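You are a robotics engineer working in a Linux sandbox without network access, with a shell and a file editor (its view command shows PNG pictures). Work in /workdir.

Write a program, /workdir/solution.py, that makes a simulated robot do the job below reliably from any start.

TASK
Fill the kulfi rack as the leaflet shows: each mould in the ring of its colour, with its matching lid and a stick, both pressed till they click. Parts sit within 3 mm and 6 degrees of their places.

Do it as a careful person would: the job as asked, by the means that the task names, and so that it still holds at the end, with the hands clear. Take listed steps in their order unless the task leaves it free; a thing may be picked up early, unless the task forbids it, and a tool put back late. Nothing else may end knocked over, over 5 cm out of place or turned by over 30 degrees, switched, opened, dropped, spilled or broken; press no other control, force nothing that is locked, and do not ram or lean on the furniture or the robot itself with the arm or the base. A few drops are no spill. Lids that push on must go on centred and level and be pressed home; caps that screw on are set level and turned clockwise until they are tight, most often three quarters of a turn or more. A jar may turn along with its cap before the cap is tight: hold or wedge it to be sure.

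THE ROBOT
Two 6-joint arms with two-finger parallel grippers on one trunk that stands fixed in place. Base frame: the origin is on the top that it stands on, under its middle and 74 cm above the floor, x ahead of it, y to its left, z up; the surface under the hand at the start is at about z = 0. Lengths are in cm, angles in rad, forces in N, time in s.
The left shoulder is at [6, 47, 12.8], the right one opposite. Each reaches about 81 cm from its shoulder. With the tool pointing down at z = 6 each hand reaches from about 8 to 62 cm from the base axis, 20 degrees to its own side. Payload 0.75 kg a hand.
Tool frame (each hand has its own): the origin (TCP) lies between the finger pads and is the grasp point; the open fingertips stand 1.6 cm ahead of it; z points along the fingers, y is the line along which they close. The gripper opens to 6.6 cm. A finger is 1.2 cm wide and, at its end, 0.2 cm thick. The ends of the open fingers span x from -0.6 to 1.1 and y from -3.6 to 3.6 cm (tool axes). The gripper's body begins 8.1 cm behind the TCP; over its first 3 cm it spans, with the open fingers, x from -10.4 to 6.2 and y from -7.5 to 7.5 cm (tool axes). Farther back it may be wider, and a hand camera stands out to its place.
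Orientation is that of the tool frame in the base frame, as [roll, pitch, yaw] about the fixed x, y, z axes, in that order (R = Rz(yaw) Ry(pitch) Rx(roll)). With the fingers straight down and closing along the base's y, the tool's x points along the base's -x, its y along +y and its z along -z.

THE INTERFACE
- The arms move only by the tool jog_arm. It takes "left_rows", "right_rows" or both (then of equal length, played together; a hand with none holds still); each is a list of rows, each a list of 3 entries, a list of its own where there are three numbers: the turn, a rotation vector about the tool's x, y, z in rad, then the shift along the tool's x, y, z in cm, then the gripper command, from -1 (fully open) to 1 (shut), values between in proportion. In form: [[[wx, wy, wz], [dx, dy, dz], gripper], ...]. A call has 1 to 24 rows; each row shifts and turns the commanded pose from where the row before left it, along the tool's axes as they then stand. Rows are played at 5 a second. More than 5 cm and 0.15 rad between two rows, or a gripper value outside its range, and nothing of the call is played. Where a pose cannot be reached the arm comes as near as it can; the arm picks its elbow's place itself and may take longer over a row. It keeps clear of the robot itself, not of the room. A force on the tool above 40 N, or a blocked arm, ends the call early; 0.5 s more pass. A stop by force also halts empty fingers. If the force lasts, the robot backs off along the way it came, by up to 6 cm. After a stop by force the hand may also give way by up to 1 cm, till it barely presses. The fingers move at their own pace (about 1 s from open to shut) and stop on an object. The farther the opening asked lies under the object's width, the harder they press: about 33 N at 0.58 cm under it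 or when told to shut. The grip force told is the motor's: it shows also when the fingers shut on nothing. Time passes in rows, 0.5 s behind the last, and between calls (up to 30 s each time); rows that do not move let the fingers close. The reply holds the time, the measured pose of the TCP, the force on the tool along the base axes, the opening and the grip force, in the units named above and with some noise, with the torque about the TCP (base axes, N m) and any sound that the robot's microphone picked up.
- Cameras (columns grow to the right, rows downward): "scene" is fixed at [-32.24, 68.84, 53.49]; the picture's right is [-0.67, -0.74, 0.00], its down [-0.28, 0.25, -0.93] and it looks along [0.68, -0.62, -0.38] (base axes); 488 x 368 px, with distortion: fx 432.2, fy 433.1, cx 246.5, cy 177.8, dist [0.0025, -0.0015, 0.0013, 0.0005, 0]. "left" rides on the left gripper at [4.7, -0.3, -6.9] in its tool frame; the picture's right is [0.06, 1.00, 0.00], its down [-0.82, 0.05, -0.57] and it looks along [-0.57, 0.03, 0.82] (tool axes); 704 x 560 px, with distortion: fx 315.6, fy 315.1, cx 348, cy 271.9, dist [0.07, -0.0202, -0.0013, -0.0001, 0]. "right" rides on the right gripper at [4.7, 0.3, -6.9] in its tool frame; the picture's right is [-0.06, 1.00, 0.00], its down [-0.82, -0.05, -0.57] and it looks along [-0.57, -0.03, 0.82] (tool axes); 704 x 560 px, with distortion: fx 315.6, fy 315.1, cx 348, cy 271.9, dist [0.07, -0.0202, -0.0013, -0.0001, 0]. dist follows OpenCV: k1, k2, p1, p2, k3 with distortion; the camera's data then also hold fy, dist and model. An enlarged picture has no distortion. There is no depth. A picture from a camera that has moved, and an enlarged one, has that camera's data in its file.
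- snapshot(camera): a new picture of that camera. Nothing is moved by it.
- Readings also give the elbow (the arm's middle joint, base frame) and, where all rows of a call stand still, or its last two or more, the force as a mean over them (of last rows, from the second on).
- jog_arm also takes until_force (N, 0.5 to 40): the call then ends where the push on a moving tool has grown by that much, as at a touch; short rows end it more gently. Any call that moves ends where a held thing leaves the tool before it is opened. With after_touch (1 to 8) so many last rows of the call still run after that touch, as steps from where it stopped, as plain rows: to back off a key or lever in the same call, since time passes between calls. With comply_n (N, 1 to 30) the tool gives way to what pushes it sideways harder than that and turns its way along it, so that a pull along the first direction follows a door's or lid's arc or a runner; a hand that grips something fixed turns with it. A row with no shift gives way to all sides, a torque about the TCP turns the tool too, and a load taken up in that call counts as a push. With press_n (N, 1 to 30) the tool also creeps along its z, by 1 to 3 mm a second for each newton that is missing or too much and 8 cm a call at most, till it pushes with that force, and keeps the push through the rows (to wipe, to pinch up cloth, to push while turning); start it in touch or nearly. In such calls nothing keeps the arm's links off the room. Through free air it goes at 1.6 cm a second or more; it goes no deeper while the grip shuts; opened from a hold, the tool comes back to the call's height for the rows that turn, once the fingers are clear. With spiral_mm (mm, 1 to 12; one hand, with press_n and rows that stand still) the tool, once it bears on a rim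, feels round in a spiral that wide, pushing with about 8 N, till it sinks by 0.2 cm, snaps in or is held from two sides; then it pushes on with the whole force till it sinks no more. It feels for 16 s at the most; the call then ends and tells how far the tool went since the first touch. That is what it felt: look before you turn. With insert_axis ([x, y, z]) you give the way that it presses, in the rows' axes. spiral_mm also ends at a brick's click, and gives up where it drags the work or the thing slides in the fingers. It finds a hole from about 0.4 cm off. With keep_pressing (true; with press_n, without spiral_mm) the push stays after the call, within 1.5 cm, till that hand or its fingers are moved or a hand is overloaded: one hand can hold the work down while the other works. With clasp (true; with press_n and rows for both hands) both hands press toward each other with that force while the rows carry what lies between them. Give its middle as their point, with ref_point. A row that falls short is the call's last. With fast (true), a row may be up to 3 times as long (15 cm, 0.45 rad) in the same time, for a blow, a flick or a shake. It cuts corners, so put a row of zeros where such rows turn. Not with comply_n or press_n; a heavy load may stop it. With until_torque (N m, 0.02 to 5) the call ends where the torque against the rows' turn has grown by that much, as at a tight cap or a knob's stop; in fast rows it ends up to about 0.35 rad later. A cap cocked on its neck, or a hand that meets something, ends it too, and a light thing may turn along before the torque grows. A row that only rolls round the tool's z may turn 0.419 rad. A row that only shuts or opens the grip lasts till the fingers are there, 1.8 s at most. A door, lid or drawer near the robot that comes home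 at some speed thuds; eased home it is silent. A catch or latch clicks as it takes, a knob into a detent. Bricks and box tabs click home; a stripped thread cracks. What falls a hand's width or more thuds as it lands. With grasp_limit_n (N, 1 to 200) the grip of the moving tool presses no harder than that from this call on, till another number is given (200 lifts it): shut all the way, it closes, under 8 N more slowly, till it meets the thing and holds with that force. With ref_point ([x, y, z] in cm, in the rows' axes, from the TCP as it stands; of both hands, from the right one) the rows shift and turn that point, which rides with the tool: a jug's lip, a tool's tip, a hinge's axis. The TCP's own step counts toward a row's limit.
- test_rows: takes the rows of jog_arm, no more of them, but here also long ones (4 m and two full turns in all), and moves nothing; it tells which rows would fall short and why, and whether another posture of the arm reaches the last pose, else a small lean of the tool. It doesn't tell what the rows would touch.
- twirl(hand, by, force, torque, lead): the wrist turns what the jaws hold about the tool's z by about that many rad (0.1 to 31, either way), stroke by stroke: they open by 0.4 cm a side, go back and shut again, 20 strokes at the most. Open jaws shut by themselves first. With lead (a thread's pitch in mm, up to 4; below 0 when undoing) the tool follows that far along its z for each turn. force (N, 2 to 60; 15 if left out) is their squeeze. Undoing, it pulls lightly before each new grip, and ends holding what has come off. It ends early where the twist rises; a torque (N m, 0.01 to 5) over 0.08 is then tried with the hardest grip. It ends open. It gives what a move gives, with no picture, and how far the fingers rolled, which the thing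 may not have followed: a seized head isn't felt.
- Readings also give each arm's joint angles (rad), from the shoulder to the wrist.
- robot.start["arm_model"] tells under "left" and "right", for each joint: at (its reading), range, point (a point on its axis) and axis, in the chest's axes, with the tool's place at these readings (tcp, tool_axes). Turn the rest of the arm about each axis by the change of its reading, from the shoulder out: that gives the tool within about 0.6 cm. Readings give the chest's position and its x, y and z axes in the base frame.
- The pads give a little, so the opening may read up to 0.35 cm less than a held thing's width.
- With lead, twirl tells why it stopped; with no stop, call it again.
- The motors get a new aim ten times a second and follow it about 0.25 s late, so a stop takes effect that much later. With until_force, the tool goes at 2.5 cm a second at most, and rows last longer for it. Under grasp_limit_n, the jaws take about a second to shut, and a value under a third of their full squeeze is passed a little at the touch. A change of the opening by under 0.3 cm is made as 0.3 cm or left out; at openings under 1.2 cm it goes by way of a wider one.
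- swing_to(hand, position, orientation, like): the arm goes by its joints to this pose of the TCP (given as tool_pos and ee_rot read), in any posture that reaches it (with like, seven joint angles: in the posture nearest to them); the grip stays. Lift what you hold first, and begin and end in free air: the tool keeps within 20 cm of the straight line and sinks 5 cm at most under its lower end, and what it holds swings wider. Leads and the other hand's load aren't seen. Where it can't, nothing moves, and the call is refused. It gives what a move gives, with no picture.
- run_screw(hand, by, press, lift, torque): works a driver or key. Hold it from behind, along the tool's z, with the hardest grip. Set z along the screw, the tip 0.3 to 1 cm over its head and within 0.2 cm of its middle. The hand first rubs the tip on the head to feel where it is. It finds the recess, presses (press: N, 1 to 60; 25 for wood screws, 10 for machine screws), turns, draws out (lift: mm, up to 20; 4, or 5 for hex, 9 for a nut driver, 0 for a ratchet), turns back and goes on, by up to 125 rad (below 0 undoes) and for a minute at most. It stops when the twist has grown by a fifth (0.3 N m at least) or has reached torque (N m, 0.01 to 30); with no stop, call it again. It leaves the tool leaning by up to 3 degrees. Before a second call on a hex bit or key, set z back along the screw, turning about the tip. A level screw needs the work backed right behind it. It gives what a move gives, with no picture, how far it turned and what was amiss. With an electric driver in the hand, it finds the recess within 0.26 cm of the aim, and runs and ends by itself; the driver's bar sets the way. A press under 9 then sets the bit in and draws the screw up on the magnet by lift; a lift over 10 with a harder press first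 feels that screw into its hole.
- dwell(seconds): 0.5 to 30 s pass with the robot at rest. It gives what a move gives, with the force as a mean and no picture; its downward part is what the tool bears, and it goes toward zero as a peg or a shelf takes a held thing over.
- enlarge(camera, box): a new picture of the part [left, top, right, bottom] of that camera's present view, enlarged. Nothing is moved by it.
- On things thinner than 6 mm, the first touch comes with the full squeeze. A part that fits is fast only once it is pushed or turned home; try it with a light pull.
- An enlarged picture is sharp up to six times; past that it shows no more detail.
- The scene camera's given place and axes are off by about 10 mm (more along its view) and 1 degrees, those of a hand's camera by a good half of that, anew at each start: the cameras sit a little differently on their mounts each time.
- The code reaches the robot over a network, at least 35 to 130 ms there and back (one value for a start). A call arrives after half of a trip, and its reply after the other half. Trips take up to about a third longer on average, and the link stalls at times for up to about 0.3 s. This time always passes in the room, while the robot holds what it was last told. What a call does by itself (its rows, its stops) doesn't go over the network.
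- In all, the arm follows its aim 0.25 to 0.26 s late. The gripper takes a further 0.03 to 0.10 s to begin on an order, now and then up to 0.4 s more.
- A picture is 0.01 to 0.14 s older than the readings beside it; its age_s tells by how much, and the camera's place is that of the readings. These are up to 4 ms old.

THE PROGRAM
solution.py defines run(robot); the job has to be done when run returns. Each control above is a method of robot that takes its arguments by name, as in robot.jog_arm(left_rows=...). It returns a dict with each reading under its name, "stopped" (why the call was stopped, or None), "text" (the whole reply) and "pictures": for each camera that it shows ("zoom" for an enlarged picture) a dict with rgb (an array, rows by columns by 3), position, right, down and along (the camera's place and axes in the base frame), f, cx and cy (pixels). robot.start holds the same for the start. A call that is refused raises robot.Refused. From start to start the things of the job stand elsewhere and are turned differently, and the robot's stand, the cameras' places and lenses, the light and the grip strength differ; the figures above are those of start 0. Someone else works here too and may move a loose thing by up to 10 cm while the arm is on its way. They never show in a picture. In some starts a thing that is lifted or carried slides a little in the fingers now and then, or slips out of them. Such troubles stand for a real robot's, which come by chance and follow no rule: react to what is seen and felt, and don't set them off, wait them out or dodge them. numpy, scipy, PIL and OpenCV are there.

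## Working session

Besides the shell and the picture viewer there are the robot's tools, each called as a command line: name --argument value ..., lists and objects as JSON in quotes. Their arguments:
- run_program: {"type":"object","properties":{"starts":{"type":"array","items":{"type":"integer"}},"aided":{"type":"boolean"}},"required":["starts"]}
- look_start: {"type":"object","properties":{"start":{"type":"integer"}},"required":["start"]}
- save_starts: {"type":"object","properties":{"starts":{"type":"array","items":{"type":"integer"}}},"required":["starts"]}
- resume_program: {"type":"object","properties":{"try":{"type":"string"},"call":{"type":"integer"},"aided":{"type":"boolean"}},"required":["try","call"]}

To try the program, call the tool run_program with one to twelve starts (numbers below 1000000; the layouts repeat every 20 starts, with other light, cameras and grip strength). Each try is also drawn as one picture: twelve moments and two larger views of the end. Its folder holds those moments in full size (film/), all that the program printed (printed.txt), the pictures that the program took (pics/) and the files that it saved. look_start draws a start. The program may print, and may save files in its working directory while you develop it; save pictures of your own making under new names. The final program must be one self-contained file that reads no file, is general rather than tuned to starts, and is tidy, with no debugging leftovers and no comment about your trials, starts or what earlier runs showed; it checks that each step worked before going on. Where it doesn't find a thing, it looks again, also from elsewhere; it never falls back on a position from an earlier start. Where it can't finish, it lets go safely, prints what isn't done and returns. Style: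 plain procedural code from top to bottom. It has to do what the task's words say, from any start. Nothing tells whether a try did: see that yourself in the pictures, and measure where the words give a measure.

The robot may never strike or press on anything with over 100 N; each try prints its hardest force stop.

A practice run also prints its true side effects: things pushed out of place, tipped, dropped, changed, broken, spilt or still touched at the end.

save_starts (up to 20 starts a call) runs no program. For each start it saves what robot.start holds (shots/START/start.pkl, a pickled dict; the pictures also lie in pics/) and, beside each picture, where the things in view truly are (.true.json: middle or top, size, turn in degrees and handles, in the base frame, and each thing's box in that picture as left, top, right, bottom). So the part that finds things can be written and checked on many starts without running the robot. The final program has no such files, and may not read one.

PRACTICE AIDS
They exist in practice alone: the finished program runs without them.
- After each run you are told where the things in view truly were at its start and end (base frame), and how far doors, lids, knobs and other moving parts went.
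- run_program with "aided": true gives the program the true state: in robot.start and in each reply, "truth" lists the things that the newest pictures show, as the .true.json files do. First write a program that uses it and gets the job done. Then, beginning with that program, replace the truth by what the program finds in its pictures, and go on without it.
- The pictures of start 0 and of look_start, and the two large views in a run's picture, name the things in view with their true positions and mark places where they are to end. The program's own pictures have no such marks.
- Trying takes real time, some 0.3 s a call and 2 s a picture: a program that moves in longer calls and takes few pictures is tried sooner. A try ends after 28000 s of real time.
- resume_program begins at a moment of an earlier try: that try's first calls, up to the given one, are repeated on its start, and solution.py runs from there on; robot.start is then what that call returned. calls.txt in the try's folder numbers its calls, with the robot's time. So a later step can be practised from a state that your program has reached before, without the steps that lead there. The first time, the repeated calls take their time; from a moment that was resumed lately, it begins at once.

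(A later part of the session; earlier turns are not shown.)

```bash
cd /workdir; cat src/d_plan.py src/e_survey.py
```

```text
# ---------------------------------------------------------------- planning

def grasp_pose(kind, place, rot):
    """The tool's pose that has an upright part at this place between the pads."""
    return place + UP * PARTS[kind]["grip"] - rot @ [FINGERTIP[0], 0, PARTS[kind]["pad"]], rot


def carry_pose(kind, place, rot):
    return grasp_pose(kind, at_height(place, PARTS[kind]["carry"]), rot)


def viewing_pose(arm, kind, target, lean):
    """The pose in which a carried part is high over its target and the camera sees past it."""
    heading = bearing(arm, target)[0]
    return carry_pose(kind, target - along(heading) * max(0, 10 * lean - 1), attitude(heading, lean))


def least_lean(arm, place):
    """How far the tool must lean away from the shoulder to bring its TCP to a place."""
    distance, height = bearing(arm, place)[1], place[2] - arm["points"][1][2]
    for lean in np.radians(np.arange(0, 62, 2)):
        if np.hypot(distance - HAND_LENGTH * np.sin(lean), height + HAND_LENGTH * np.cos(lean)) < WRIST_REACH + 1.2 * lean:
            break
    return lean


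def lean_for(arm, kind, place):
    """How far the tool must lean to hold a part over a place, high enough to enter a ring."""
    over = at_height(place, PARTS[kind]["seat"] + PARTS[kind]["stations"][0][1])
    return least_lean(arm, grasp_pose(kind, over, attitude(bearing(arm, place)[0], 0.5))[0])


def wrist_distance(arm, pose):
    """How far from the shoulder the wrist must be for a true pose of the tool."""
    return np.linalg.norm(pose[0] - arm["offset"] - HAND_LENGTH * arm["skew"].T @ pose[1][:, 2] - arm["points"][1])


def obstacles(scene, spared):
    """Upright cylinders (x, y, radius, top) round all that stands on the table, but for what stands at one place."""
    pos, rot = scene["rack"]
    parts = [(kind, place) for kind in PARTS for _, place in scene["waiting"][kind]]
    parts += [(kind, ring_place(scene, colour, part["seat"])) for kind, part in PARTS.items()
              for colour in RINGS if scene["levels"][colour] >= part["level"]]
    rows = [(*place[:2], PARTS[kind]["radius"], place[2] + PARTS[kind]["top"]) for kind, place in parts if np.linalg.norm((place - spared)[:2]) > 1.5]
    rows += [(*(pos + rot @ [x, y, 0])[:2], 4.6, RACK_TOP) for x in (-7.6, -2.5, 2.5, 7.6) for y in (-3.3, 3.3)]
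    rows += [(*place[:2], 3.0, BLOCK_TOP) for _, place in scene["waiting"]["stick"]]
    rows += [(*place[:2], 2.5, 0.0) for place in scene["trays"]] + [(*spared[:2], 2.5, 0.0)]
    # The robot's post, and whatever lies beyond the parts: the leaflet ahead, other things to the right.
    far, right = max(x + radius for x, _, radius, _ in rows), min(y - radius for _, y, radius, _ in rows)
    rows += [(0, 0, 5, 40), (30, right - 204, 200, 8)] + [(far + 199 + top / 2, 0, 200, top) for top in (5, 10, 15, 20, 27)]
    return np.array([row for row in rows if row[3] > 0])


def hand_points(opening):
    """Points on the gripper's body, its camera and its fingers, in the tool's axes."""
    body = [(x, y, z) for x in np.linspace(-10.4, 6.2, 8) for y in np.linspace(-7.5, 7.5, 7) for z in (-8.1, -11.1, -14)
            if x > -4 or abs(y) < 3]
    return np.vstack([body, finger_points(opening, -1), finger_points(opening, 1), [(5.5, y, -6.5) for y in (-1.5, 0, 1.5)]])


def clearance(pose, opening, cylinders):
    points = (hand_points(opening) @ pose[1].T + pose[0])[:, None]
    aside = np.linalg.norm(points[..., :2] - cylinders[:, :2], axis=2) - cylinders[:, 2]
    return np.maximum(aside, points[..., 2] - cylinders[:, 3]).min()


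def follow(arm, joints, poses):
    """Lead the joints along straight lines through poses; returns their least margin to limits and to a straight wrist."""
    margin = np.inf
    for pos, rot in poses:
        start, facing, _ = forward(arm, joints)
        spin = turn_vector(rot @ facing.T)
        count = int(2 + np.linalg.norm(pos - start) / 6 + np.linalg.norm(spin) / 0.3)
        for share in np.arange(1, count + 1) / count:
            aim = start + share * (pos - start)
            joints = inverse(arm, aim, turn(share * spin) @ facing, joints)
            margin = min(margin, (joints - arm["range"][:, 0]).min(), (arm["range"][:, 1] - joints).min(), joints[4] - 0.15)
            if margin < 0 or np.linalg.norm(forward(arm, joints)[0] - aim) > 0.1:
                return -1.0
    return margin


def upright_pose(arm, pos):
    """An easy pose near a place, with the tool pointing down."""
    heading, distance = bearing(arm, pos)
    return pos - along(heading) * max(0, distance - 42), attitude(heading, 0)


def route_to(arm, pose):
    """Poses that lead the empty hand to a pose: straight, or with the tool upright on the way."""
    if follow(arm, arm["joints"], [pose]) > 0.05:
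        return [pose]
    return [upright_pose(arm, tool_pose(arm)[0]), upright_pose(arm, pose[0]), pose]


def hover_pose(kind, place, rot):
    """The pose from which the open hand comes down on a part."""
    return grasp_pose(kind, at_height(place, max(PARTS[kind]["carry"], 18.5)), rot)


def attitudes(arm, scene, kind, place, leans):
    """The tool's attitudes in which the hand has room at a part's place, the best first, as (rotation, lean).

    The leans to choose from come as (lean, cost).
    """
    radial, cylinders, options = bearing(arm, place)[0], obstacles(scene, place), []
    for lean, cost in leans:
        for swing in np.radians(np.arange(-140, 141, 10)):
            room = clearance(grasp_pose(kind, place, attitude(radial + swing, lean)), PARTS[kind]["open"], cylinders)
            if room > 0.2:
                options.append((min(room, 2.0) - 0.3 * abs(swing) - cost, radial + swing, lean))
    return [(attitude(heading, lean), lean) for _, heading, lean in sorted(options, reverse=True)]


def plan_move(arm, scene, kind, place, target):
    """How to take a part so that it can be set down upright at a target, in the rack or on the table.

    Returns the tool's rotation at the place, its rotation at the target and its lean; or None.
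    """
    least = max(lean_for(arm, kind, place), lean_for(arm, kind, target))
    leans = [(least + more, cost) for more, cost in ((0.0, 0.25 * (least > 0)), (0.06, 0.1), (0.14, 0.5), (0.24, 1.0))]
    easy = upright_pose(arm, at_height(place, SAFE_HEIGHT))
    joints = inverse(arm, *easy, arm["zero"] + np.eye(6)[0] * (bearing(arm, place)[0] - arm["zero"][0]))
    for rot, lean in attitudes(arm, scene, kind, place, leans):
        low = grasp_pose(kind, place, rot)
        if in_rack(scene, target):
            endings = [[viewing_pose(arm, kind, target, lean)]]
        else:
            endings = [[carry_pose(kind, target, last), grasp_pose(kind, target, last)] for last, _ in attitudes(arm, scene, kind, target, [(lean, 0)])[:1]]
        for ending in endings:
            if follow(arm, joints, [hover_pose(kind, place, rot), low, carry_pose(kind, place, rot), *ending]) > 0.15:
                return rot, ending[0][1], lean
    return None


def in_rack(scene, place, margin=0.0):
    local = (place - scene["rack"][0]) @ scene["rack"][1]
    return abs(local[0]) < 11.5 + margin and abs(local[1]) < 7 + margin


def halfway_spots(arms, scene, kind):
    """Free places on the table between the trays, where one arm may leave a part for the other; the handiest first."""
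    spots = [np.array([x, y, PARTS[kind]["rest"] - TRAY_FLOOR]) for x in range(14, 45, 2) for y in range(-6, 11, 2)]
    spots = [spot for spot in spots if not in_rack(scene, spot, 4.5) and min(np.linalg.norm((spot - place)[:2]) for place in scene["trays"]) > 12.5]
    return sorted(spots, key=lambda spot: max(bearing(arm, spot)[1] for arm in arms) - 0.5 * min(spot[0], 20))[:12]


def choose_move(arms, scene, kind, places, target, most_lean):
    """The arm, the place and the plan for bringing a part from one of these places to a target with the least lean; or None."""
    options = [(max(lean_for(arm, kind, place), lean_for(arm, kind, target)), place[0], arm, place) for arm in arms for place in places]
    for lean, _, arm, place in sorted(options, key=lambda option: option[:2]):
        plan = plan_move(arm, scene, kind, place, target) if lean < most_lean else None
        if plan:
            return arm, place, plan
    return None

# ---------------------------------------------------------------- finding things

def rise(arm, height):
    """Lift the TCP to a height, drawing it toward the shoulder as far as the reach asks."""
    pos, rot = tool_pose(arm)
    if pos[2] < height - 1:
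        wrist = at_height(pos, height) - HAND_LENGTH * rot[:, 2]
        heading, distance = bearing(arm, wrist)
        excess = distance - np.sqrt((WRIST_REACH + 0.5) ** 2 - (wrist[2] - arm["points"][1][2]) ** 2)
        travel(arm, (at_height(pos, height) - along(heading) * max(0, excess), rot))


def go_to(arm, pose):
    """Bring the hand to a pose, over the tops of all things; tells whether it was stopped."""
    rise(arm, SAFE_HEIGHT)
    return travel(arm, *([pose] if arm["load"] else route_to(arm, pose)), pace=4.0)


def park(arm):
    if not arm["parked"]:
        go_to(arm, (np.array([24.0, np.sign(arm["points"][1][1]) * 42, 25.0]), attitude(0, 0)))
        arm["parked"] = True


def make_way(arms, arm):
    """Park the other arm."""
    park(arms[arm is arms[0]])


def look_from(arm, pos, heading, lean=0.0):
    """A picture from this place, or from as near to it as the arm reaches."""
    way, distance = bearing(arm, pos)
    reach = np.sqrt(WRIST_REACH ** 2 - (pos[2] + HAND_LENGTH - arm["points"][1][2]) ** 2) + HAND_LENGTH * np.sin(lean)
    go_to(arm, (pos - along(way) * max(0, distance - reach), attitude(heading, lean)))
    arm["robot"].dwell(seconds=0.5)
    return look(arm)


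def find_rack(arm, scene):
    """Look for the rack round its last place, from several sides if need be. A held part stays upright."""
    lean, ahead = (arm["load"]["lean"], 20 * arm["load"]["lean"]) if arm["load"] else (0.0, 11.0)
    middle = scene["rack"][0] if "rack" in scene else np.array([32.0, 6.0, 0.0])
    for x, y in ((0, 0), (-11, 0), (11, 0), (0, -13), (0, 13), (-5, 6), (5, -6)):
        spot = at_height(middle + [x, y, 0], 25)
        spot[0] = np.clip(spot[0], 19, 46)
        heading = bearing(arm, spot)[0]
        view = look_from(arm, spot - ahead * along(heading), heading, lean)
        if arm["mount"] is arm["mount_given"] and not calibrate_mount(arm, view):
            continue
        rack = search_rack(locate_view(arm, view), scene["levels"], spot, 16)
        if rack is not None:
            scene["rack"] = rack
            return
    raise RuntimeError("the rack was not found")


def calibrate(arm, scene):
    """Find how the tool truly stands against its readings, and the rack's pose, from three pictures of the rack."""
    for _ in range(4):
        find_rack(arm, scene)
        centre = scene["rack"][0]
        heading, distance = bearing(arm, centre)
        views = []
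        for back, aside in ((0, -8), (0, 8), (9, 0)):
            spot = centre - along(heading) * (max(7, distance - 50) + back) + along(heading + np.pi / 2) * aside
            views.append(look_from(arm, at_height(spot, 21), heading - aside / 30))
        racks = [search_rack(view, scene["levels"], centre, 3) for view in views]
        if any(rack is None for rack in racks):
            continue
        seen = np.array([(view["tool"][0] - pos) @ rot for view, (pos, rot) in zip(views, racks)])
        read = np.array([view["read"][0] for view in views])
        moments = (seen - seen.mean(0)).T @ (read - read.mean(0))
        facing = turn(UP * np.arctan2(moments[0, 1] - moments[1, 0], moments[0, 0] + moments[1, 1]))
        centres = read - seen @ facing.T
        if np.abs(centres - centres.mean(0)).max() < 0.6:
            skews = [facing @ rot.T @ view["tool"][1] @ view["read"][1].T for view, (_, rot) in zip(views, racks)]
            arm["skew"] = Rotation.from_matrix(skews).mean().as_matrix()
            arm["offset"] = UP * (RACK_TOP - centres[:, 2].mean())
            scene["rack"] = (centres.mean(0) + arm["offset"], facing)
            return
    raise RuntimeError("the rack was not seen well enough")


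def missing(scene, kind):
    """The colours of the rings that still lack a part of this kind."""
    return [colour for colour in RINGS if scene["levels"][colour] < PARTS[kind]["level"]]


def survey(arms, scene, kind, needed=None):
    """Find the waiting parts of one kind: first over their tray, then farther and farther from it.

    The search ends when all are found or, after the first pictures, when the needed one is.
    """
    part, wanted, found = PARTS[kind], missing(scene, kind), {}
    rows = (34, 20, 48, 6, -8, -22) if kind == "mould" else (-18, -4, -32, 10, 24, 38)
    for index, (x, y) in enumerate((x, y) for y in rows for x in (21, 34, 45, 11) if np.hypot(x, y) > 20):
        arm = arms[y < 4]
        make_way(arms, arm)
        view = look_from(arm, np.array([x, y, 27.0 if kind == "mould" else 22.0]), 0)
        for colour, count in [("white", 8)] if kind == "stick" else [(colour, 3) for colour in wanted]:
            for (place, _), support in search_parts(view, STANDING[kind], colour, np.array([x + 5, y, part["rest"]]), 18, count):
                key = colour
                if kind == "stick":
                    key = next((key for key in found if np.linalg.norm(found[key][1] - place) < 2.2), len(found))
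                if support > found.get(key, [0.5])[0] and not in_rack(scene, place):
                    found[key] = (support, at_height(place, part["rest"]))
        sure = [key for key in found if found[key][0] > 0.6]
        if len(sure) >= len(wanted) or (index >= 2 and needed and (sure if kind == "stick" else needed in sure)):
            break
    best = sorted(found, key=lambda key: -found[key][0])[:len(wanted)]
    scene["waiting"][kind] = [("any" if kind == "stick" else key, found[key][1]) for key in best]
    scene["trays"] += [found[key][1] for key in best]
```

```bash
cd /workdir; cat src/f_steps.py; cat tmp/t30.py
```

```text
# ---------------------------------------------------------------- taking and placing

def holding(arm):
    """Whether the fingers still stand as far apart as the load is wide."""
    return arm["load"] is not None and abs(arm["width"] - PARTS[arm["load"]["kind"]]["width"]) < 0.45


def withdraw(arm, height):
    pos, rot = tool_pose(arm)
    step_to(arm, pos + UP * height - height * rot[:, 2] * [1, 1, 0], rot, pace=1.5)


def let_go(arm):
    kind, arm["load"] = arm["load"]["kind"], None
    set_fingers(arm, min(6.6, PARTS[kind]["width"] + (1.8 if kind == "stick" else 1.0)))
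    withdraw(arm, 4.5)


def lift(arm):
    """Bring the load up to where it is carried, straight up while it is in a hole."""
    part, (pos, rot) = PARTS[arm["load"]["kind"]], tool_pose(arm)
    height = part["carry"] - held_pose((pos, rot), arm["load"]["hold"])[0][2]
    step_to(arm, pos + UP * min(height, 5.5), rot, pace=1.5)
    if holding(arm) and height > 6:
        travel(arm, (pos + UP * height, rot))


def take(arm, kind, colour, place, rot, lean):
    """Grip a standing part and lift it; tells whether the hand has it."""
    arm["opening"], first = PARTS[kind]["open"], 8.5 if kind == "lid" else 4.0
    if go_to(arm, hover_pose(kind, place, rot)):
        return False
    step_to(arm, *grasp_pose(kind, place + first * (UP - rot[:, 2] * [1, 1, 0]), rot), pace=2.5)
    for height in [height for height in (4.0, 1.5, 0.0, 0.0) if height < first]:
        seen, support = spot_part(look(arm), STANDING[kind], colour, place, 2.0 if height else 1.0)
        note("spot", support)
        if support < 0.5:
            return False
        place = seen[0]
        settle(arm, *grasp_pose(kind, place + height * UP - (height > 2) * height * rot[:, 2] * [1, 1, 0], rot), 0.1 + 0.04 * height)
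    arm["load"] = {"kind": kind, "colour": colour, "hold": hold_of(tool_pose(arm), seen), "place": place, "rot": rot, "lean": lean}
    set_fingers(arm, 0.0)
    if holding(arm):
        lift(arm)
    if not holding(arm):
        let_go(arm)
    return holding(arm)


def over_seat(arm, seat, height):
    """The tool's pose that has the load on the axis of its seat, at a height over it.

    Where that is out of reach, the load leans as little as need be and only its lower end is on the axis.
    """
    rot, hold, foot = tool_pose(arm)[1], arm["load"]["hold"], BODIES[arm["load"]["kind"]][0][0][0]
    rot = levelling(seat[1][:, 2]).T @ levelling((rot @ hold[1])[:, 2]) @ rot
    for lean in np.arange(0, 0.25, 0.01):
        facing = turn(-rot[:, 1] * lean) @ rot
        pose = seat[0] + seat[1][:, 2] * (height + foot) - facing @ (hold[0] + hold[1][:, 2] * foot), facing
        if wrist_distance(arm, pose) < WRIST_REACH + 1.3:
            break
    return pose


def look_past_load(arm, contours_of):
    """Take a picture, correct the hold by it, and return it with what lies behind the load disregarded."""
    view, load = look(arm), arm["load"]
    load["hold"] = spot_held(view, contours_of, load["colour"], load["hold"]) or load["hold"]
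    return without(view, *[body_points(held_pose(view["tool"], load["hold"]), body) for body in BODIES[load["kind"]]])


def line_up(arm, scene, colour):
    """Bring the load just over its seat in a ring, by pictures that show both; returns the seat, or None if it was not seen."""
    kind, way = arm["load"]["kind"], along(bearing(arm, ring_place(scene, colour))[0])
    for index, (back, height) in enumerate(PARTS[kind]["stations"]):
        if not holding(arm):
            return None
        view = look_past_load(arm, seated_contours if index > 2 else HELD[kind])
        rack_seen = spot_rack(view, scene, index > 0)
        seat, seat_seen = spot_seat(view, scene, kind, colour)
        if not (rack_seen or seat_seen):
            return None
        pos, rot = over_seat(arm, seat, height)
        settle(arm, pos - way * back, rot, 0.1 if index > 0 else 0.4)
        note("station", kind, colour, index, held_pose(tool_pose(arm), arm["load"]["hold"])[0] - seat[0] - UP * height + way * back)
    return seat


def lower(arm, seat):
    """Lower the load onto its seat, till it meets something or is there; tells whether it came all the way down."""
    part = PARTS[arm["load"]["kind"]]
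    for height in part["descent"]:
        touched = step_to(arm, *over_seat(arm, seat, height))
        reached = (held_pose(tool_pose(arm), arm["load"]["hold"])[0] - seat[0]) @ seat[1][:, 2]
        note("lower", arm["load"]["kind"], arm["load"]["colour"], height, held_pose(tool_pose(arm), arm["load"]["hold"])[0] - seat[0] - UP * height)
        if touched or reached > height + 0.9:
            break
    return reached < part["sunk"]


def put_down(arm, place, rot):
    """Stand the load on the table, or where it was taken from, and let go."""
    kind = arm["load"]["kind"]
    travel(arm, carry_pose(kind, place, rot))
    for aside in (0.0, 0.25, -0.25):
        if holding(arm):
            look_past_load(arm, HELD[kind])
            seat = (place + aside * along(bearing(arm, place)[0]), EYE)
            settle(arm, *over_seat(arm, seat, PARTS[kind]["stations"][-1][1]))
            if lower(arm, seat) or kind != "stick":
                break
    let_go(arm)


def set_in(arm, scene, colour):
    """Set the load in a ring and let go; if that fails, it goes back where it was taken from. Tells whether it was set in."""
    load = arm["load"]
    for aside in (0.0, 0.0, 0.25, -0.25, 0.0):
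        target = ring_place(scene, colour)
        if not holding(arm) or lean_for(arm, load["kind"], target) > load["lean"] + 0.08:
            break
        travel(arm, viewing_pose(arm, load["kind"], target, load["lean"]))
        seat = line_up(arm, scene, colour)
        if seat and lower(arm, (seat[0] + aside * along(bearing(arm, target)[0]), seat[1])) and holding(arm):
            let_go(arm)
            return True
        note("RESULT set in", load["kind"], colour, "seat", seat is not None, "held", holding(arm), False)
        lift(arm)
        if holding(arm) and not seat:
            find_rack(arm, scene)
    if holding(arm):
        put_down(arm, load["place"], load["rot"])
    else:
        let_go(arm)
    return False


def inspect(arm, scene, kind, colour):
    """Hover over a ring; returns the pose of the part of this kind that stands there, or None, and the tool's rotation."""
    for back in (2.5, 0.0, 4.0):
        over = ring_place(scene, colour, PARTS[kind]["seat"] + PARTS[kind]["top"] + 6.5)
        heading, lean = bearing(arm, over)[0], least_lean(arm, over)
        go_to(arm, (over - along(heading) * (back + 6 * lean), attitude(heading, lean)))
        view = look(arm)
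        if not spot_rack(view, scene, False):
            find_rack(arm, scene)
            continue
        pose = spot_placed(view, scene, kind, colour)
        if pose:
            break
    else:
        pose = None
    return pose, attitude(heading, lean)


def record(scene, kind, colour, place):
    """Note that a part has left its place for a ring."""
    scene["waiting"][kind] = [item for item in scene["waiting"][kind] if item[1] is not place]
    scene["levels"][colour] = PARTS[kind]["level"]


def look_again(arms, scene, kind, colour):
    """Search anew for a part that is not where it was. Its tray may have moved, and all on it."""
    survey(arms, scene, kind, colour)
    if kind == "lid":
        survey(arms, scene, "stick", colour)


def hand_over(arms, scene, kind, colour, places):
    """Bring a part that no arm can both take and set in to where the other arm can take it; tells whether there is a way.

    A stick goes into another ring's lid, any other part onto the table.
    """
    target = ring_place(scene, colour)
    if kind == "stick":
        vias = [via for via in missing(scene, kind) if via != colour and choose_move(arms, scene, kind, places, ring_place(scene, via), MOST_LEAN)
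                and choose_move(arms, scene, kind, [ring_place(scene, via, PARTS[kind]["seat"])], target, MOST_LEAN)]
        if vias:
            put_in(arms, scene, kind, min(vias, key=lambda via: max(lean_for(arm, kind, ring_place(scene, via)) for arm in arms)))
        return bool(vias)
    for spot in halfway_spots(arms, scene, kind):
        move = choose_move(arms, scene, kind, places, spot, MOST_LEAN)
        if move and choose_move(arms, scene, kind, [spot], target, MOST_LEAN):
            arm, place, (rot, last, lean) = move
            make_way(arms, arm)
            if take(arm, kind, colour, place, rot, lean):
                put_down(arm, spot, last)
                scene["waiting"][kind] = [(name, spot if name == colour else other) for name, other in scene["waiting"][kind]]
            else:
                look_again(arms, scene, kind, colour)
            return True
    return False


def put_in(arms, scene, kind, colour):
    """Bring a part of this kind into a ring, and see that it stands there."""
    name = "any" if kind == "stick" else colour
    for _ in range(10):
        target = ring_place(scene, colour)
        places = [place for other, place in scene["waiting"][kind] if other == name]
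        loose = {via: ring_place(scene, via, PARTS[kind]["seat"]) for via in RINGS
                 if kind == "stick" and via not in missing(scene, kind) and (kind, via) not in scene["clicked"]}
        if not places:
            look_again(arms, scene, kind, colour)
            if not any(other == name for other, _ in scene["waiting"][kind]):
                raise RuntimeError(f"no {kind} for the {colour} ring was found")
            continue
        move = choose_move(arms, scene, kind, places, target, MOST_LEAN)
        move = move or choose_move(arms, scene, kind, [loose[via] for via in loose if handy(arms, kind, loose[via])], target, MOST_LEAN)
        if not move and hand_over(arms, scene, kind, colour, places):
            continue
        move = move or choose_move(arms, scene, kind, places, target, 1.0)
        if not move:
            raise RuntimeError(f"there is no way to bring a {kind} to the {colour} ring")
        arm, place, (rot, _, lean) = move
        via = next((via for via in loose if loose[via] is place), None)
        make_way(arms, arm)
        clicks = arm["clicks"]
        if take(arm, kind, name, place, rot, lean):
            if via:
                scene["levels"][via] -= 1
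            if set_in(arm, scene, colour):
                view = look(arm)
                if spot_placed(view, scene, kind, colour) or inspect(arm, scene, kind, colour)[0]:
                    record(scene, kind, colour, place)
                    if arm["clicks"] > clicks:
                        scene["clicked"].add((kind, colour))
                    return
        note("RESULT put in", kind, colour, False)
        if via:
            scene["levels"][via] = PARTS[kind]["level"] - (inspect(arm, scene, kind, via)[0] is None)
        else:
            look_again(arms, scene, kind, colour)
    raise RuntimeError(f"the {kind} for the {colour} ring could not be set in")


def handy(arms, kind, place):
    return max(lean_for(arm, kind, place) for arm in arms) < MOST_LEAN


def press_lid(arm, scene, colour, rot):
    """Press a lid home with the fingertips on both sides of its collar; tells whether it clicked."""
    collar = ring_place(scene, colour, PARTS["stick"]["seat"])
    settle(arm, collar + UP * 2.25 - rot @ FINGERTIP, rot, 0.15)
    view = look(arm)
    spot_rack(view, scene, True)
    (collar, _), seen = spot_seat(view, scene, "stick", colour)
    if seen:
        settle(arm, collar + UP * 0.35 - rot @ FINGERTIP, rot, 0.12)
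    clicked = seen and press_home(arm)
    withdraw(arm, 3.0)
    return clicked


def press_stick(arm, place, rot):
    """Grip a stick that stands in a lid and press it home; tells whether it clicked."""
    for height in (3.8, 1.2):
        settle(arm, *raised(grasp_pose("stick", place, rot), height), 0.12)
        (place, _), support = spot_part(look(arm), stick_contours, "any", place, 1.0)
        if support < 0.5:
            return False
    settle(arm, *grasp_pose("stick", place, rot), 0.12)
    set_fingers(arm, 0.0)
    clicked = abs(arm["width"] - PARTS["stick"]["width"]) < 0.45 and press_home(arm)
    set_fingers(arm, 3.0)
    withdraw(arm, 4.5)
    return clicked


def press_in(arms, scene, kind, colour):
    """Press the lid or the stick of a ring till it clicks; one that is not there is fetched first."""
    for _ in range(4):
        if (kind, colour) in scene["clicked"]:
            return
        over = ring_place(scene, colour, SAFE_HEIGHT)
        arm = min(arms, key=lambda arm: least_lean(arm, over) + 0.3 * (arm is arms[1]))
        make_way(arms, arm)
        arm["opening"] = 2.8 if kind == "lid" else 3.4
        pose, rot = inspect(arm, scene, kind, colour)
        if pose is None:
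            scene["levels"][colour] = PARTS[kind]["level"] - 1
            put_in(arms, scene, kind, colour)
        elif press_lid(arm, scene, colour, rot) if kind == "lid" else press_stick(arm, pose[0], rot):
            scene["clicked"].add((kind, colour))
        note("RESULT press", kind, colour, pose is not None, (kind, colour) in scene["clicked"])


# ---------------------------------------------------------------- the job

def farthest_first(arm, scene, colours):
    """Rings in the order that keeps the filled ones out from under a leaning hand."""
    return sorted(colours, key=lambda colour: -bearing(arm, ring_place(scene, colour))[1])


def fill_rack(arms, scene):
    left, right = arms
    for arm in arms:
        fix_aim(arm)
    park(left)
    calibrate(right, scene)
    survey(arms, scene, "lid")
    survey(arms, scene, "stick")
    park(right)
    calibrate(left, scene)
    survey(arms, scene, "mould")
    checkpoint("surveyed", arms, scene)
    for group in MOULD_STEPS:
        for colour in farthest_first(left, scene, group):
            put_in(arms, scene, "mould", colour)
    for kind in ("lid", "stick"):
        checkpoint(kind, arms, scene)
        while missing(scene, kind):
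            put_in(arms, scene, kind, farthest_first(right, scene, missing(scene, kind))[0])
        checkpoint(kind + "press", arms, scene)
        for colour in farthest_first(left, scene, RINGS):
            press_in(arms, scene, kind, colour)


def run(robot):
    arms = [make_arm(robot, "left"), make_arm(robot, "right")]
    scene = {"waiting": {kind: [] for kind in PARTS}, "levels": dict.fromkeys(RINGS, 0), "clicked": set(), "trays": []}
    try:
        fill_rack(arms, scene)
    except (RuntimeError, robot.Refused) as trouble:
        print(f"Stopped: {trouble}.")
    for arm in arms:
        if holding(arm):
            put_down(arm, arm["load"]["place"], arm["load"]["rot"])
        park(arm)
    undone = [f"{colour} ring: no {kind}" for kind in PARTS for colour in missing(scene, kind)]
    undone += [f"{colour} ring: no click from the {kind}" for kind in ("lid", "stick") for colour in RINGS
               if colour not in missing(scene, kind) and (kind, colour) not in scene["clicked"]]
    print("Not done: " + "; ".join(undone) if undone else "The rack is filled, and all lids and sticks have clicked.")
# planner over the 20 layouts, with mock moves
import sys; sys.path.insert(0,'tmp')
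from dbg import *
S=load(); S['note']=lambda *a:0; out=[]
def truth(n):
    T={}
    for c in ('scene','left','right'):
        for t in json.load(open(f'shots/{n}/pics/000_{c}.true.json'))['things']: T[t['name']+str(t['centre'])]=t
    sc={'waiting':{k:[] for k in S['PARTS']},'levels':dict.fromkeys(S['RINGS'],0),'clicked':set(),'trays':[]}
    for t in T.values():
        nm=t['name']; c=t['centre']
        if nm=='kulfi rack': sc['rack']=(np.array([c[0],c[1],5.6]),S['turn'](S['UP']*np.radians(t['yaw']))); continue
        k='mould' if nm.endswith('kulfi mould') else 'lid' if nm.endswith('lid') else 'stick' if 'stick' in nm else None
        if k: p=np.array([c[0],c[1],S['PARTS'][k]['rest']]); sc['waiting'][k].append(('any' if k=='stick' else nm.split()[0],p)); sc['trays'].append(p)
    return sc
def take(arm,kind,colour,place,rot,lean):
    sw=np.degrees(np.arctan2(-rot[0,1],rot[1,1])-S['bearing'](arm,place)[0]); out.append(f"{arm['side'][0].upper()}{kind[0]}{colour[0]}:{np.degrees(lean):.0f}/{(sw+180)%360-180:.0f}"); return True
def put_down(arm,spot,last): out.append(f'>{spot[0]:.0f},{spot[1]:.0f}')
def again(*a): raise RuntimeError('missing in truth')
S.update(take=take,set_in=lambda a,s,c:out.append('>'+c[0]) or True,put_down=put_down,look=lambda a:None,spot_placed=lambda *a:1,make_way=lambda *a:0,look_again=again)
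for n in map(int,sys.argv[1:]) if len(sys.argv)>1 else range(20):
    st=pickle.load(open(f'shots/{n}/start.pkl','rb')); sc=truth(n); arms=[S['make_arm'](rb(st),s) for s in('left','right')]; out.clear(); t0=time.time()
    for k in S['PARTS']:
        for _ in range(8):
            m=S['missing'](sc,k)
            if not m: break
            c=S['farthest_first'](arms[k!='mould'],sc,m)[0]
            try: S['put_in'](arms,sc,k,c)
            except RuntimeError as e: out.append(f'[{k[0]}{c[0]} {str(e)[:10]}]'); sc['levels'][c]=S['PARTS'][k]['level']
    print(n,' '.join(out).replace(' >','>'),f'{time.time()-t0:.0f}s')
```

```bash
cd /workdir; cat src/c_see.py
```

```text
# ---------------------------------------------------------------- pictures

def camera_pose(picture):
    axes = np.array([picture["right"], picture["down"], picture["along"]], float).T
    return np.array(picture["position"], float), turn(turn_vector(axes))


def make_view(arm, picture):
    """A hand camera's picture without distortion, with the pose that was read for it."""
    lens = np.array([[picture["f"], 0, picture["cx"]], [0, picture.get("fy", picture["f"]), picture["cy"]], [0, 0, 1]])
    rgb = picture["rgb"].astype(np.float32) / 255
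    border = np.zeros(rgb.shape[:2], np.uint8)
    if picture.get("dist") is not None:
        maps = cv2.initUndistortRectifyMap(lens, np.array(picture["dist"], float), None, lens, rgb.shape[1::-1], cv2.CV_32FC1)
        rgb = np.clip(cv2.remap(rgb, *maps, cv2.INTER_CUBIC, borderMode=cv2.BORDER_REPLICATE), 0, 1)
        border = cv2.dilate(cv2.remap(border, *maps, cv2.INTER_NEAREST, borderValue=1), np.ones((7, 7)))
    pos, rot = camera_pose(picture)
    rot = rot @ arm["mount_given"][1].T
    smooth = cv2.GaussianBlur(rgb, (0, 0), 0.8)
    view = {"lens": lens, "light": rgb ** 2.2, "rgb": smooth, "hsv": cv2.cvtColor(smooth, cv2.COLOR_RGB2HSV),
            "read": (pos - rot @ arm["mount_given"][0], rot), "width": arm["width"], "border": border, "maps": {}}
    return locate_view(arm, view)


def locate_view(arm, view):
    """A view with the true poses of tool and camera, by the arm's present corrections, and with the fingers disregarded."""
    pos, rot = view["read"][0] + arm["offset"], arm["skew"] @ view["read"][1]
    view = {**view, "tool": (pos, rot), "camera": (pos + rot @ arm["mount"][0], rot @ arm["mount"][1]), "hidden": view["border"]}
    return without(view, *[finger_points(view["width"], side) @ rot.T + pos for side in (-1, 1)])


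def look(arm):
    return make_view(arm, arm["robot"].snapshot(camera=arm["side"])["pictures"][arm["side"]])


def likeness(view, colour):
    """How much each pixel looks like a colour, a white stick or a dark finger."""
    if colour not in view["maps"]:
        hue, saturation, value = view["hsv"].transpose(2, 0, 1)
        if colour == "dark":
            like = np.clip(1.2 - 1.6 * value, 0, 1)
        elif colour == "white":
            like = np.clip(1 - 1.6 * saturation, 0, 1) * np.clip(value / 0.3 - 0.5, 0, 1)
        elif colour in ("any", "shade"):
            like = np.full_like(value, 0.5)
        else:
            middle, tolerance = HUES[colour]
            off = np.abs((hue - middle + 180) % 360 - 180)
            like = np.clip((tolerance - off) / 8 + 0.5, 0, 1) * saturation * np.clip(value / 0.12 - 0.5, 0, 1)
        view["maps"][colour] = like.astype(np.float32)
    return view["maps"][colour]


def project(view, points):
    local = (points - view["camera"][0]) @ view["camera"][1]
    return local[..., :2] / np.maximum(local[..., 2:], 0.5) * view["lens"].diagonal()[:2] + view["lens"][:2, 2]


def sample(image, pixels):
    return cv2.remap(image, pixels.astype(np.float32), None, cv2.INTER_LINEAR)


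def in_picture(view, pixels, margin=6):
    return ((pixels > margin) & (pixels < np.array(view["hsv"].shape[1::-1]) - margin)).all(-1)


def without(view, *bodies):
    """A copy of a view in which all that lies behind these convex bodies, each given by points, is disregarded."""
    hidden = view["hidden"].copy()
    for points in bodies:
        corners = cv2.convexHull(np.clip(project(view, points), -4000, 4000).round().astype(np.int32))
        cv2.fillConvexPoly(hidden, corners, 1)
        cv2.polylines(hidden, [corners], True, 1, 9)
    return {**view, "hidden": hidden}


def finger_points(opening, side):
    """Points on the edges of one finger, in the tool's axes."""
    return np.array([(x + slope * back, side * (opening / 2 + depth * (0.2 + 0.457 * back)), FINGERTIP[2] - back)
                     for x, slope in ((0.874, 0.194), (-0.13, -0.338)) for depth in (0, 1) for back in np.arange(0, 8.5)])


def visible(view, pixels):
    return in_picture(view, pixels) & (sample(view["hidden"], pixels.reshape(len(pixels), -1, 2)) == 0).reshape(pixels.shape[:-1])


def body_points(pose, section, count=64):
    return np.vstack([circle(*level, count) for level in section]) @ pose[1].T + pose[0]


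def rim_contour(view, points, colour, outward=1):
    """A closed curve as (points, normals in the picture, colour); the normals lead out of the colour."""
    pixels = project(view, points)
    along = np.roll(pixels, -1, 0) - np.roll(pixels, 1, 0)
    normals = unit(along[:, ::-1] * [1, -1] + 1e-9)
    return points, normals * outward * np.sign(((pixels - pixels.mean(0)) * normals).sum()), colour


def hull_contour(view, pose, section, colour, count=96):
    """The outline of a convex turned body."""
    points = body_points(pose, section)
    pixels = project(view, points)
    order = cv2.convexHull(pixels.astype(np.float32), returnPoints=False)[:, 0]
    order = np.r_[order, order[0]]
    length = np.r_[0, np.cumsum(np.linalg.norm(np.diff(pixels[order], axis=0), axis=1))]
    spots = np.linspace(0, length[-1], count, endpoint=False)
    return rim_contour(view, np.transpose([np.interp(spots, length, column) for column in points[order].T]), colour)


def trimmed(view, contour, other, inside):
    """The part of a contour that the picture shows inside, or outside, another one."""
    polygon = project(view, other[0]).astype(np.float32)
    depth = np.array([cv2.pointPolygonTest(polygon, (float(u), float(v)), True) for u, v in project(view, contour[0])])
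    keep = depth > 0 if inside else depth < -2
    return contour[0][keep], contour[1][keep], contour[2]


def finger_contours(view, pose, colour):
    contours = []
    for side in (-1, 1):
        mirror = np.array([1, side, 1])
        front, back = (np.array([x, view["width"] / 2, FINGERTIP[2]]) for x in (0.874, -0.13))
        for start, way, first, last, outward in ((front, back - front, 0.2, 0.8, 1), (back, [-0.338, 0.088, -1], 0.2, 2.5, 1),
                                                 (front + [0, 0.18, 0], [0.194, 0.457, -1], 0.15, 1.5, -1)):
            points = (start + np.linspace(first, last, 12)[:, None] * way) * mirror @ pose[1].T + pose[0]
            along = np.gradient(project(view, points), axis=0)
            contours.append((points, unit(along[:, ::-1] * [-1, 1]) * outward * side, colour))
    return contours


def ring_contours(view, pose, colour):
    return [rim_contour(view, circle(0, radius) @ pose[1].T + pose[0], colour, outward) for radius, outward in ((RING_OUTER, 1), (RING_INNER, -1))]


def mould_contours(view, pose, colour):
    lip, filling = (rim_contour(view, circle(height, BORE) @ pose[1].T + pose[0], colour, -1) for height in (0, FILLING))
    return [hull_contour(view, pose, MOULD, colour), trimmed(view, lip, filling, True), trimmed(view, filling, lip, True)]


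def above_rack(contour, rim):
    """The part of a seated mould's contour that stands out of the rack."""
    keep = (contour[0] - rim[0]) @ rim[1][:, 2] > RACK_TOP - SEAT + 0.3
    return contour[0][keep], contour[1][keep], contour[2]


def seated_contours(view, pose, colour):
    outline, *inner = mould_contours(view, pose, colour)
    return [above_rack(outline, pose), *inner]


def lid_contours(view, pose, colour):
    collar = [rim_contour(view, circle(LID[-1][0], radius, 24) @ pose[1].T + pose[0], "shade") for radius in COLLAR]
    return [hull_contour(view, pose, LID, colour), *collar]


def capping_contours(view, pose, colour):
    """A lid on its mould."""
    lid, *collar = lid_contours(view, pose, colour)
    return [trimmed(view, lid, hull_contour(view, (pose[0] + pose[1][:, 2] * LID_DEPTH, pose[1]), MOULD, colour), False), *collar]


def covered_contours(view, pose, colour):
    """A seated mould with its lid on, and the ring that it stands in; the pose is the lid's."""
    rim = (pose[0] + pose[1][:, 2] * LID_DEPTH, pose[1])
    lid, mould = hull_contour(view, pose, LID, colour), hull_contour(view, rim, MOULD, colour)
    ring = rim_contour(view, circle(RACK_TOP - SEAT, RING_OUTER) @ rim[1].T + rim[0], colour)
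    ring = trimmed(view, trimmed(view, ring, mould, False), lid, False)
    return [above_rack(trimmed(view, mould, lid, False), rim), ring, *capping_contours(view, pose, colour)]


def rack_contours(view, pose, levels):
    """The rack's rings and what stands in them, as far as nearer moulds leave them in sight."""
    centres = {colour: pose[0] + pose[1] @ [*spot, 0] for colour, spot in RINGS.items()}
    contours, nearer, (camera, facing), rot = [], [], view["camera"], pose[1]
    for colour in sorted(centres, key=lambda colour: np.linalg.norm(centres[colour] - camera)):
        rim, lid = ((centres[colour] + rot[:, 2] * (PARTS[kind]["seat"] - RACK_TOP), rot) for kind in ("mould", "lid"))
        if (rim[0] - camera) @ facing[:, 2] < 2.5:
            continue
        own = ring_contours(view, (centres[colour], rot), colour)
        hulls = [hull_contour(view, *body, colour) for body in ((rim, MOULD), (lid, LID))[:levels[colour]]]
        if len(hulls) == 1:
            own = seated_contours(view, rim, colour) + [trimmed(view, own[0], hulls[0], False)]
        elif len(hulls) == 2:
            own = covered_contours(view, lid, colour)
        for hull in nearer:
            own = [trimmed(view, contour, hull, False) for contour in own]
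        contours, nearer = contours + own, nearer + hulls
    return contours


def stick_contours(view, pose, colour):
    flange, handle = hull_contour(view, pose, FLANGE, colour, 40), hull_contour(view, pose, HANDLE, colour, 64)
    return [trimmed(view, flange, handle, False), trimmed(view, handle, flange, False)]


def whole_stick_contours(view, pose, colour):
    """A stick with its shaft. The tip tells how the stick leans, so it has many points."""
    points, normals, _ = hull_contour(view, pose, SHAFT, colour, 320)
    keep = ((points - pose[0]) @ pose[1][:, 2] < SHAFT[1][0]) | (np.arange(len(points)) % 4 == 0)
    shaft = trimmed(view, (points[keep], normals[keep], colour), hull_contour(view, pose, FLANGE, colour, 40), False)
    return stick_contours(view, pose, colour) + [shaft]


STANDING = {"mould": mould_contours, "lid": lid_contours, "stick": stick_contours}
HELD = {**STANDING, "stick": whole_stick_contours}


def find_edges(view, colour, pixels, normals, reach, contrast_weight):
    """How far along each normal the colour ends, to a fraction of a pixel, and where such an edge was found.

    With a contrast weight, a mere change of shade on the colour counts as an edge too.
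    """
    offsets = np.arange(-reach - 5, reach + 5.1, 0.5)
    lines = pixels[:, None] + offsets[None, :, None] * normals[:, None]
    like, light = sample(likeness(view, colour), lines), sample(view["light"], lines)
    kernel = np.array([[1, 1, 1, 1, 0.5, 0, -0.5, -1, -1, -1, -1]]) / 4.5
    shading = np.linalg.norm(cv2.filter2D(light ** 0.45, -1, kernel), axis=2)
    on_colour = np.clip(cv2.filter2D(like, -1, np.maximum(kernel, 0)) / 0.15 - 1, 0, 1)
    contrast_weight = 8.0 if colour == "shade" else contrast_weight
    drop = np.maximum(cv2.filter2D(like, -1, kernel), 0) + contrast_weight * on_colour * np.maximum(shading - 0.02, 0)
    index = (drop * (np.abs(offsets) <= reach) * (1 - 0.3 * np.abs(offsets) / reach)).argmax(1)
    rows = np.arange(len(pixels))
    found = (drop[rows, index] > 0.13) & (np.abs(offsets[index]) < reach) & in_picture(view, lines[rows, index])
    shift = np.zeros(len(pixels))
    for _ in range(2):
        index = np.clip(index + np.round(2 * shift).astype(int), 7, len(offsets) - 8)
        strip = light[rows[:, None], index[:, None] + np.arange(-7, 8)]
        beyond = strip[:, -3:].mean(1, keepdims=True)
        contrast = strip[:, :3].mean(1, keepdims=True) - beyond
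        share = ((strip[:, 2:-2] - beyond) * contrast).sum(2) / ((contrast ** 2).sum(2) + 1e-9)
        shift = (np.clip(share, -0.1, 1.1).sum(1) - 5.5) / 2
    return offsets[index] + shift, found


def fit(view, contours_of, pose, colour, spread, reaches=(12, 6, 3, 2.5), contrast_weight=2.0):
    """Move a pose till its contours lie on the picture's edges.

    spread tells how far the pose may be off, in x, y, z and about them. Returns the pose and the
    share of the contour points that lie on an edge; points out of sight count little.
    """
    state, prior = np.zeros(6), np.diag(1 / np.square(spread))
    pos, rot = pose
    for reach in reaches:
        points, normals, edges, in_sight, total = [np.zeros((0, 3))], [np.zeros((0, 2))], [np.zeros((0, 2))], 0, 0
        for curve, across, name in contours_of(view, (pos, rot), colour):
            if len(curve) and (name != "shade" or reach < 5):
                pixels = project(view, curve)
                distance, found = find_edges(view, name, pixels, across, reach, contrast_weight * min(1, 4 / reach))
                shown = visible(view, pixels)
                in_sight, total = in_sight + np.count_nonzero(shown), total + len(shown)
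                found &= shown
                points.append(curve[found])
                normals.append(across[found])
                edges.append((pixels + distance[:, None] * across)[found])
        points, normals, edges = (np.vstack(points) - pos) @ rot, np.vstack(normals), np.vstack(edges)
        for scale in np.geomspace(reach / 2, max(0.4, reach / 8), 5):
            levers = points @ rot.T
            miss = ((edges - project(view, pos + levers)) * normals).sum(1)
            slope = np.stack([((project(view, pos + levers + 0.01 * axis) - project(view, pos + levers)) * normals).sum(1)
                              for axis in EYE], 1) * 100
            slope = np.hstack([slope, np.cross(levers, slope)])
            weighted = slope.T / (1 + (miss / scale) ** 2) ** 2
            state += np.linalg.solve(weighted @ slope + prior, weighted @ miss - prior @ state)
            pos, rot = pose[0] + state[:3], turn(state[3:]) @ pose[1]
    return (pos, rot), np.count_nonzero(np.abs(miss) < 1.0) / (in_sight + np.clip(0.2 * (total - in_sight), 1, 40))


def polish(view, contours_of, found, colour, spread):
    """Try to better a fit, given as (pose, support), from poses that look much alike in this picture."""
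    right = view["camera"][1][:, 0]
    for _ in range(2):
        (pos, rot), support = found
        ray = unit(pos - view["camera"][0])
        for shift, tilt in [(sign * shift, sign * tilt) for sign in (1, -1)
                            for shift, tilt in ((0.4 * ray, 0), (0.3 * rot[:, 2], 0), (0 * ray, 0.07))]:
            if found[1] < 0.85:
                trial = fit(view, contours_of, (pos + shift, turn(right * tilt) @ rot), colour, spread, (8, 5, 3, 2.5))
                found = max(found, trial, key=lambda item: item[1])
        if found[1] < support + 0.03:
            break
    return found


def shift_scores(view, contours, shifts):
    """How well contours lie on the edges of their colours, for each of these shifts."""
    total, count = np.zeros(len(shifts)), 1
    for points, normals, colour in contours:
        if len(points) and colour != "shade":
            pixels, normals = project(view, points[::2] + shifts[:, None]), normals[::2]
            gap = max(2.0, 0.14 * view["lens"][0, 0] / np.linalg.norm(points.mean(0) - view["camera"][0]))
            inside, outside = pixels - gap * normals, pixels + (gap + 1) * normals
            like = sample(likeness(view, colour), inside)
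            contrast = np.minimum(np.linalg.norm(sample(view["rgb"], inside) - sample(view["rgb"], outside), axis=-1) / 0.15, 1)
            steps = like - sample(likeness(view, colour), outside) + (colour != "white") * np.minimum(like, 0.45) * contrast
            total, count = total + (steps * visible(view, pixels)).sum(1), count + len(normals)
    return total / count


def grid_round(centre, span, step):
    offsets = np.arange(-span, span + step / 2, step)
    x, y = np.meshgrid(offsets, offsets, indexing="ij")
    return centre + np.c_[x.ravel(), y.ravel(), np.zeros(x.size)]


def outline_map(view, contours_of, colour, near, span):
    """A square grid of places, 2 mm apart, round a spot, and how well an upright outline shows at each."""
    tiles, shifts = 2 * int(np.ceil(span / 3 - 0.5)) + 1, grid_round(np.zeros(3), 1.4, 0.2)
    scores = [shift_scores(view, contours_of(view, (middle, EYE), colour), shifts) if in_picture(view, project(view, middle), -40)
              else np.zeros(len(shifts)) for middle in grid_round(near, 1.5 * (tiles - 1), 3.0)]
    scores = np.reshape(scores, (tiles, tiles, 15, 15)).transpose(0, 2, 1, 3).reshape(15 * tiles, -1)
    return grid_round(near, 1.5 * tiles - 0.1, 0.2), scores.astype(np.float32)


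def search_parts(view, contours_of, colour, near, span, count=3):
    """Upright parts of one shape and colour round a place and at its height, as (pose, support), the best first."""
    places, scores = outline_map(view, contours_of, colour, near, span)
    scores, found = scores.ravel() * (np.abs(places - near).max(1) < span), []
    for _ in range(count):
        if scores.max() > 0.06:
            place = places[scores.argmax()]
            scores[np.linalg.norm(places - place, axis=1) < (2.0 if colour in HUES else 0.7)] = 0
            pose, support = fit(view, contours_of, (place, EYE), colour, [1, 1, 0.5, 0.04, 0.04, 1e-4], (8, 5, 3, 2.5), 2.0 * (colour != "white"))
            if support > 0.25 and abs(pose[0][2] - near[2]) < 1.5:
                found.append((pose, support))
    return sorted(found, key=lambda item: -item[1])


def search_rack(view, levels, near, span):
    """The rack's pose round a place, however it is turned, from its rings and what stands in them; or None."""
    maps, best = {}, (0, None)
    for colour in RINGS:
        contours_of, height = ((ring_contours, RACK_TOP), (seated_contours, SEAT), (covered_contours, SEAT - LID_DEPTH))[min(levels[colour], 2)]
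        places, scores = outline_map(view, contours_of, colour, np.array([near[0], near[1], height]), span + 8)
        maps[colour] = scores + cv2.dilate(scores, np.ones((7, 7)))
    for heading in np.radians(np.arange(0, 360, 3)):
        rot = turn(UP * heading)
        total = sum(np.roll(maps[colour], -np.round((rot @ [*spot, 0])[:2] / 0.2).astype(int), (0, 1)) for colour, spot in RINGS.items())
        if total.max() > best[0]:
            best = (total.max(), (np.array([*places[total.argmax(), :2], RACK_TOP]), rot))
    if best[1] is None:
        return None
    pose, support = fit(view, rack_contours, best[1], levels, [2, 2, 1.5, 0.1, 0.1, 0.1], (12, 10, 6, 3, 2.5), 1.0 * any(levels.values()))
    return pose if support > 0.3 and lean_of(pose[1]) < 0.2 and abs(pose[0][2] - RACK_TOP) < 3.5 else None


def calibrate_mount(arm, view):
    """Find the camera's true place on the hand from the fingertips that it sees; tells whether they were seen."""
    view = {**view, "hidden": view["border"]}
    pos, rot = view["tool"]
    shifts = np.stack(np.meshgrid(*[np.arange(-1.92, 1.93, 0.16)] * 3), -1).reshape(-1, 1, 3)
    contours = finger_contours(view, (pos, rot), "dark")
    points, normals = (np.vstack([contour[part] for contour in contours]) for part in (0, 1))
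    pixels, dark = project(view, points + shifts), cv2.GaussianBlur(likeness(view, "dark"), (0, 0), 2)
    shift = shifts[(sample(dark, pixels - 4 * normals) - sample(dark, pixels + 4 * normals)).mean(1).argmax(), 0]
    tool, support = fit(view, finger_contours, (pos + shift, rot), "dark", [1, 1, 1, 0.01, 0.01, 0.01], (8, 4, 2.5), 0.0)
    if support > 0.7:
        arm["mount"] = hold_of(tool, view["camera"])
    return support > 0.7
```

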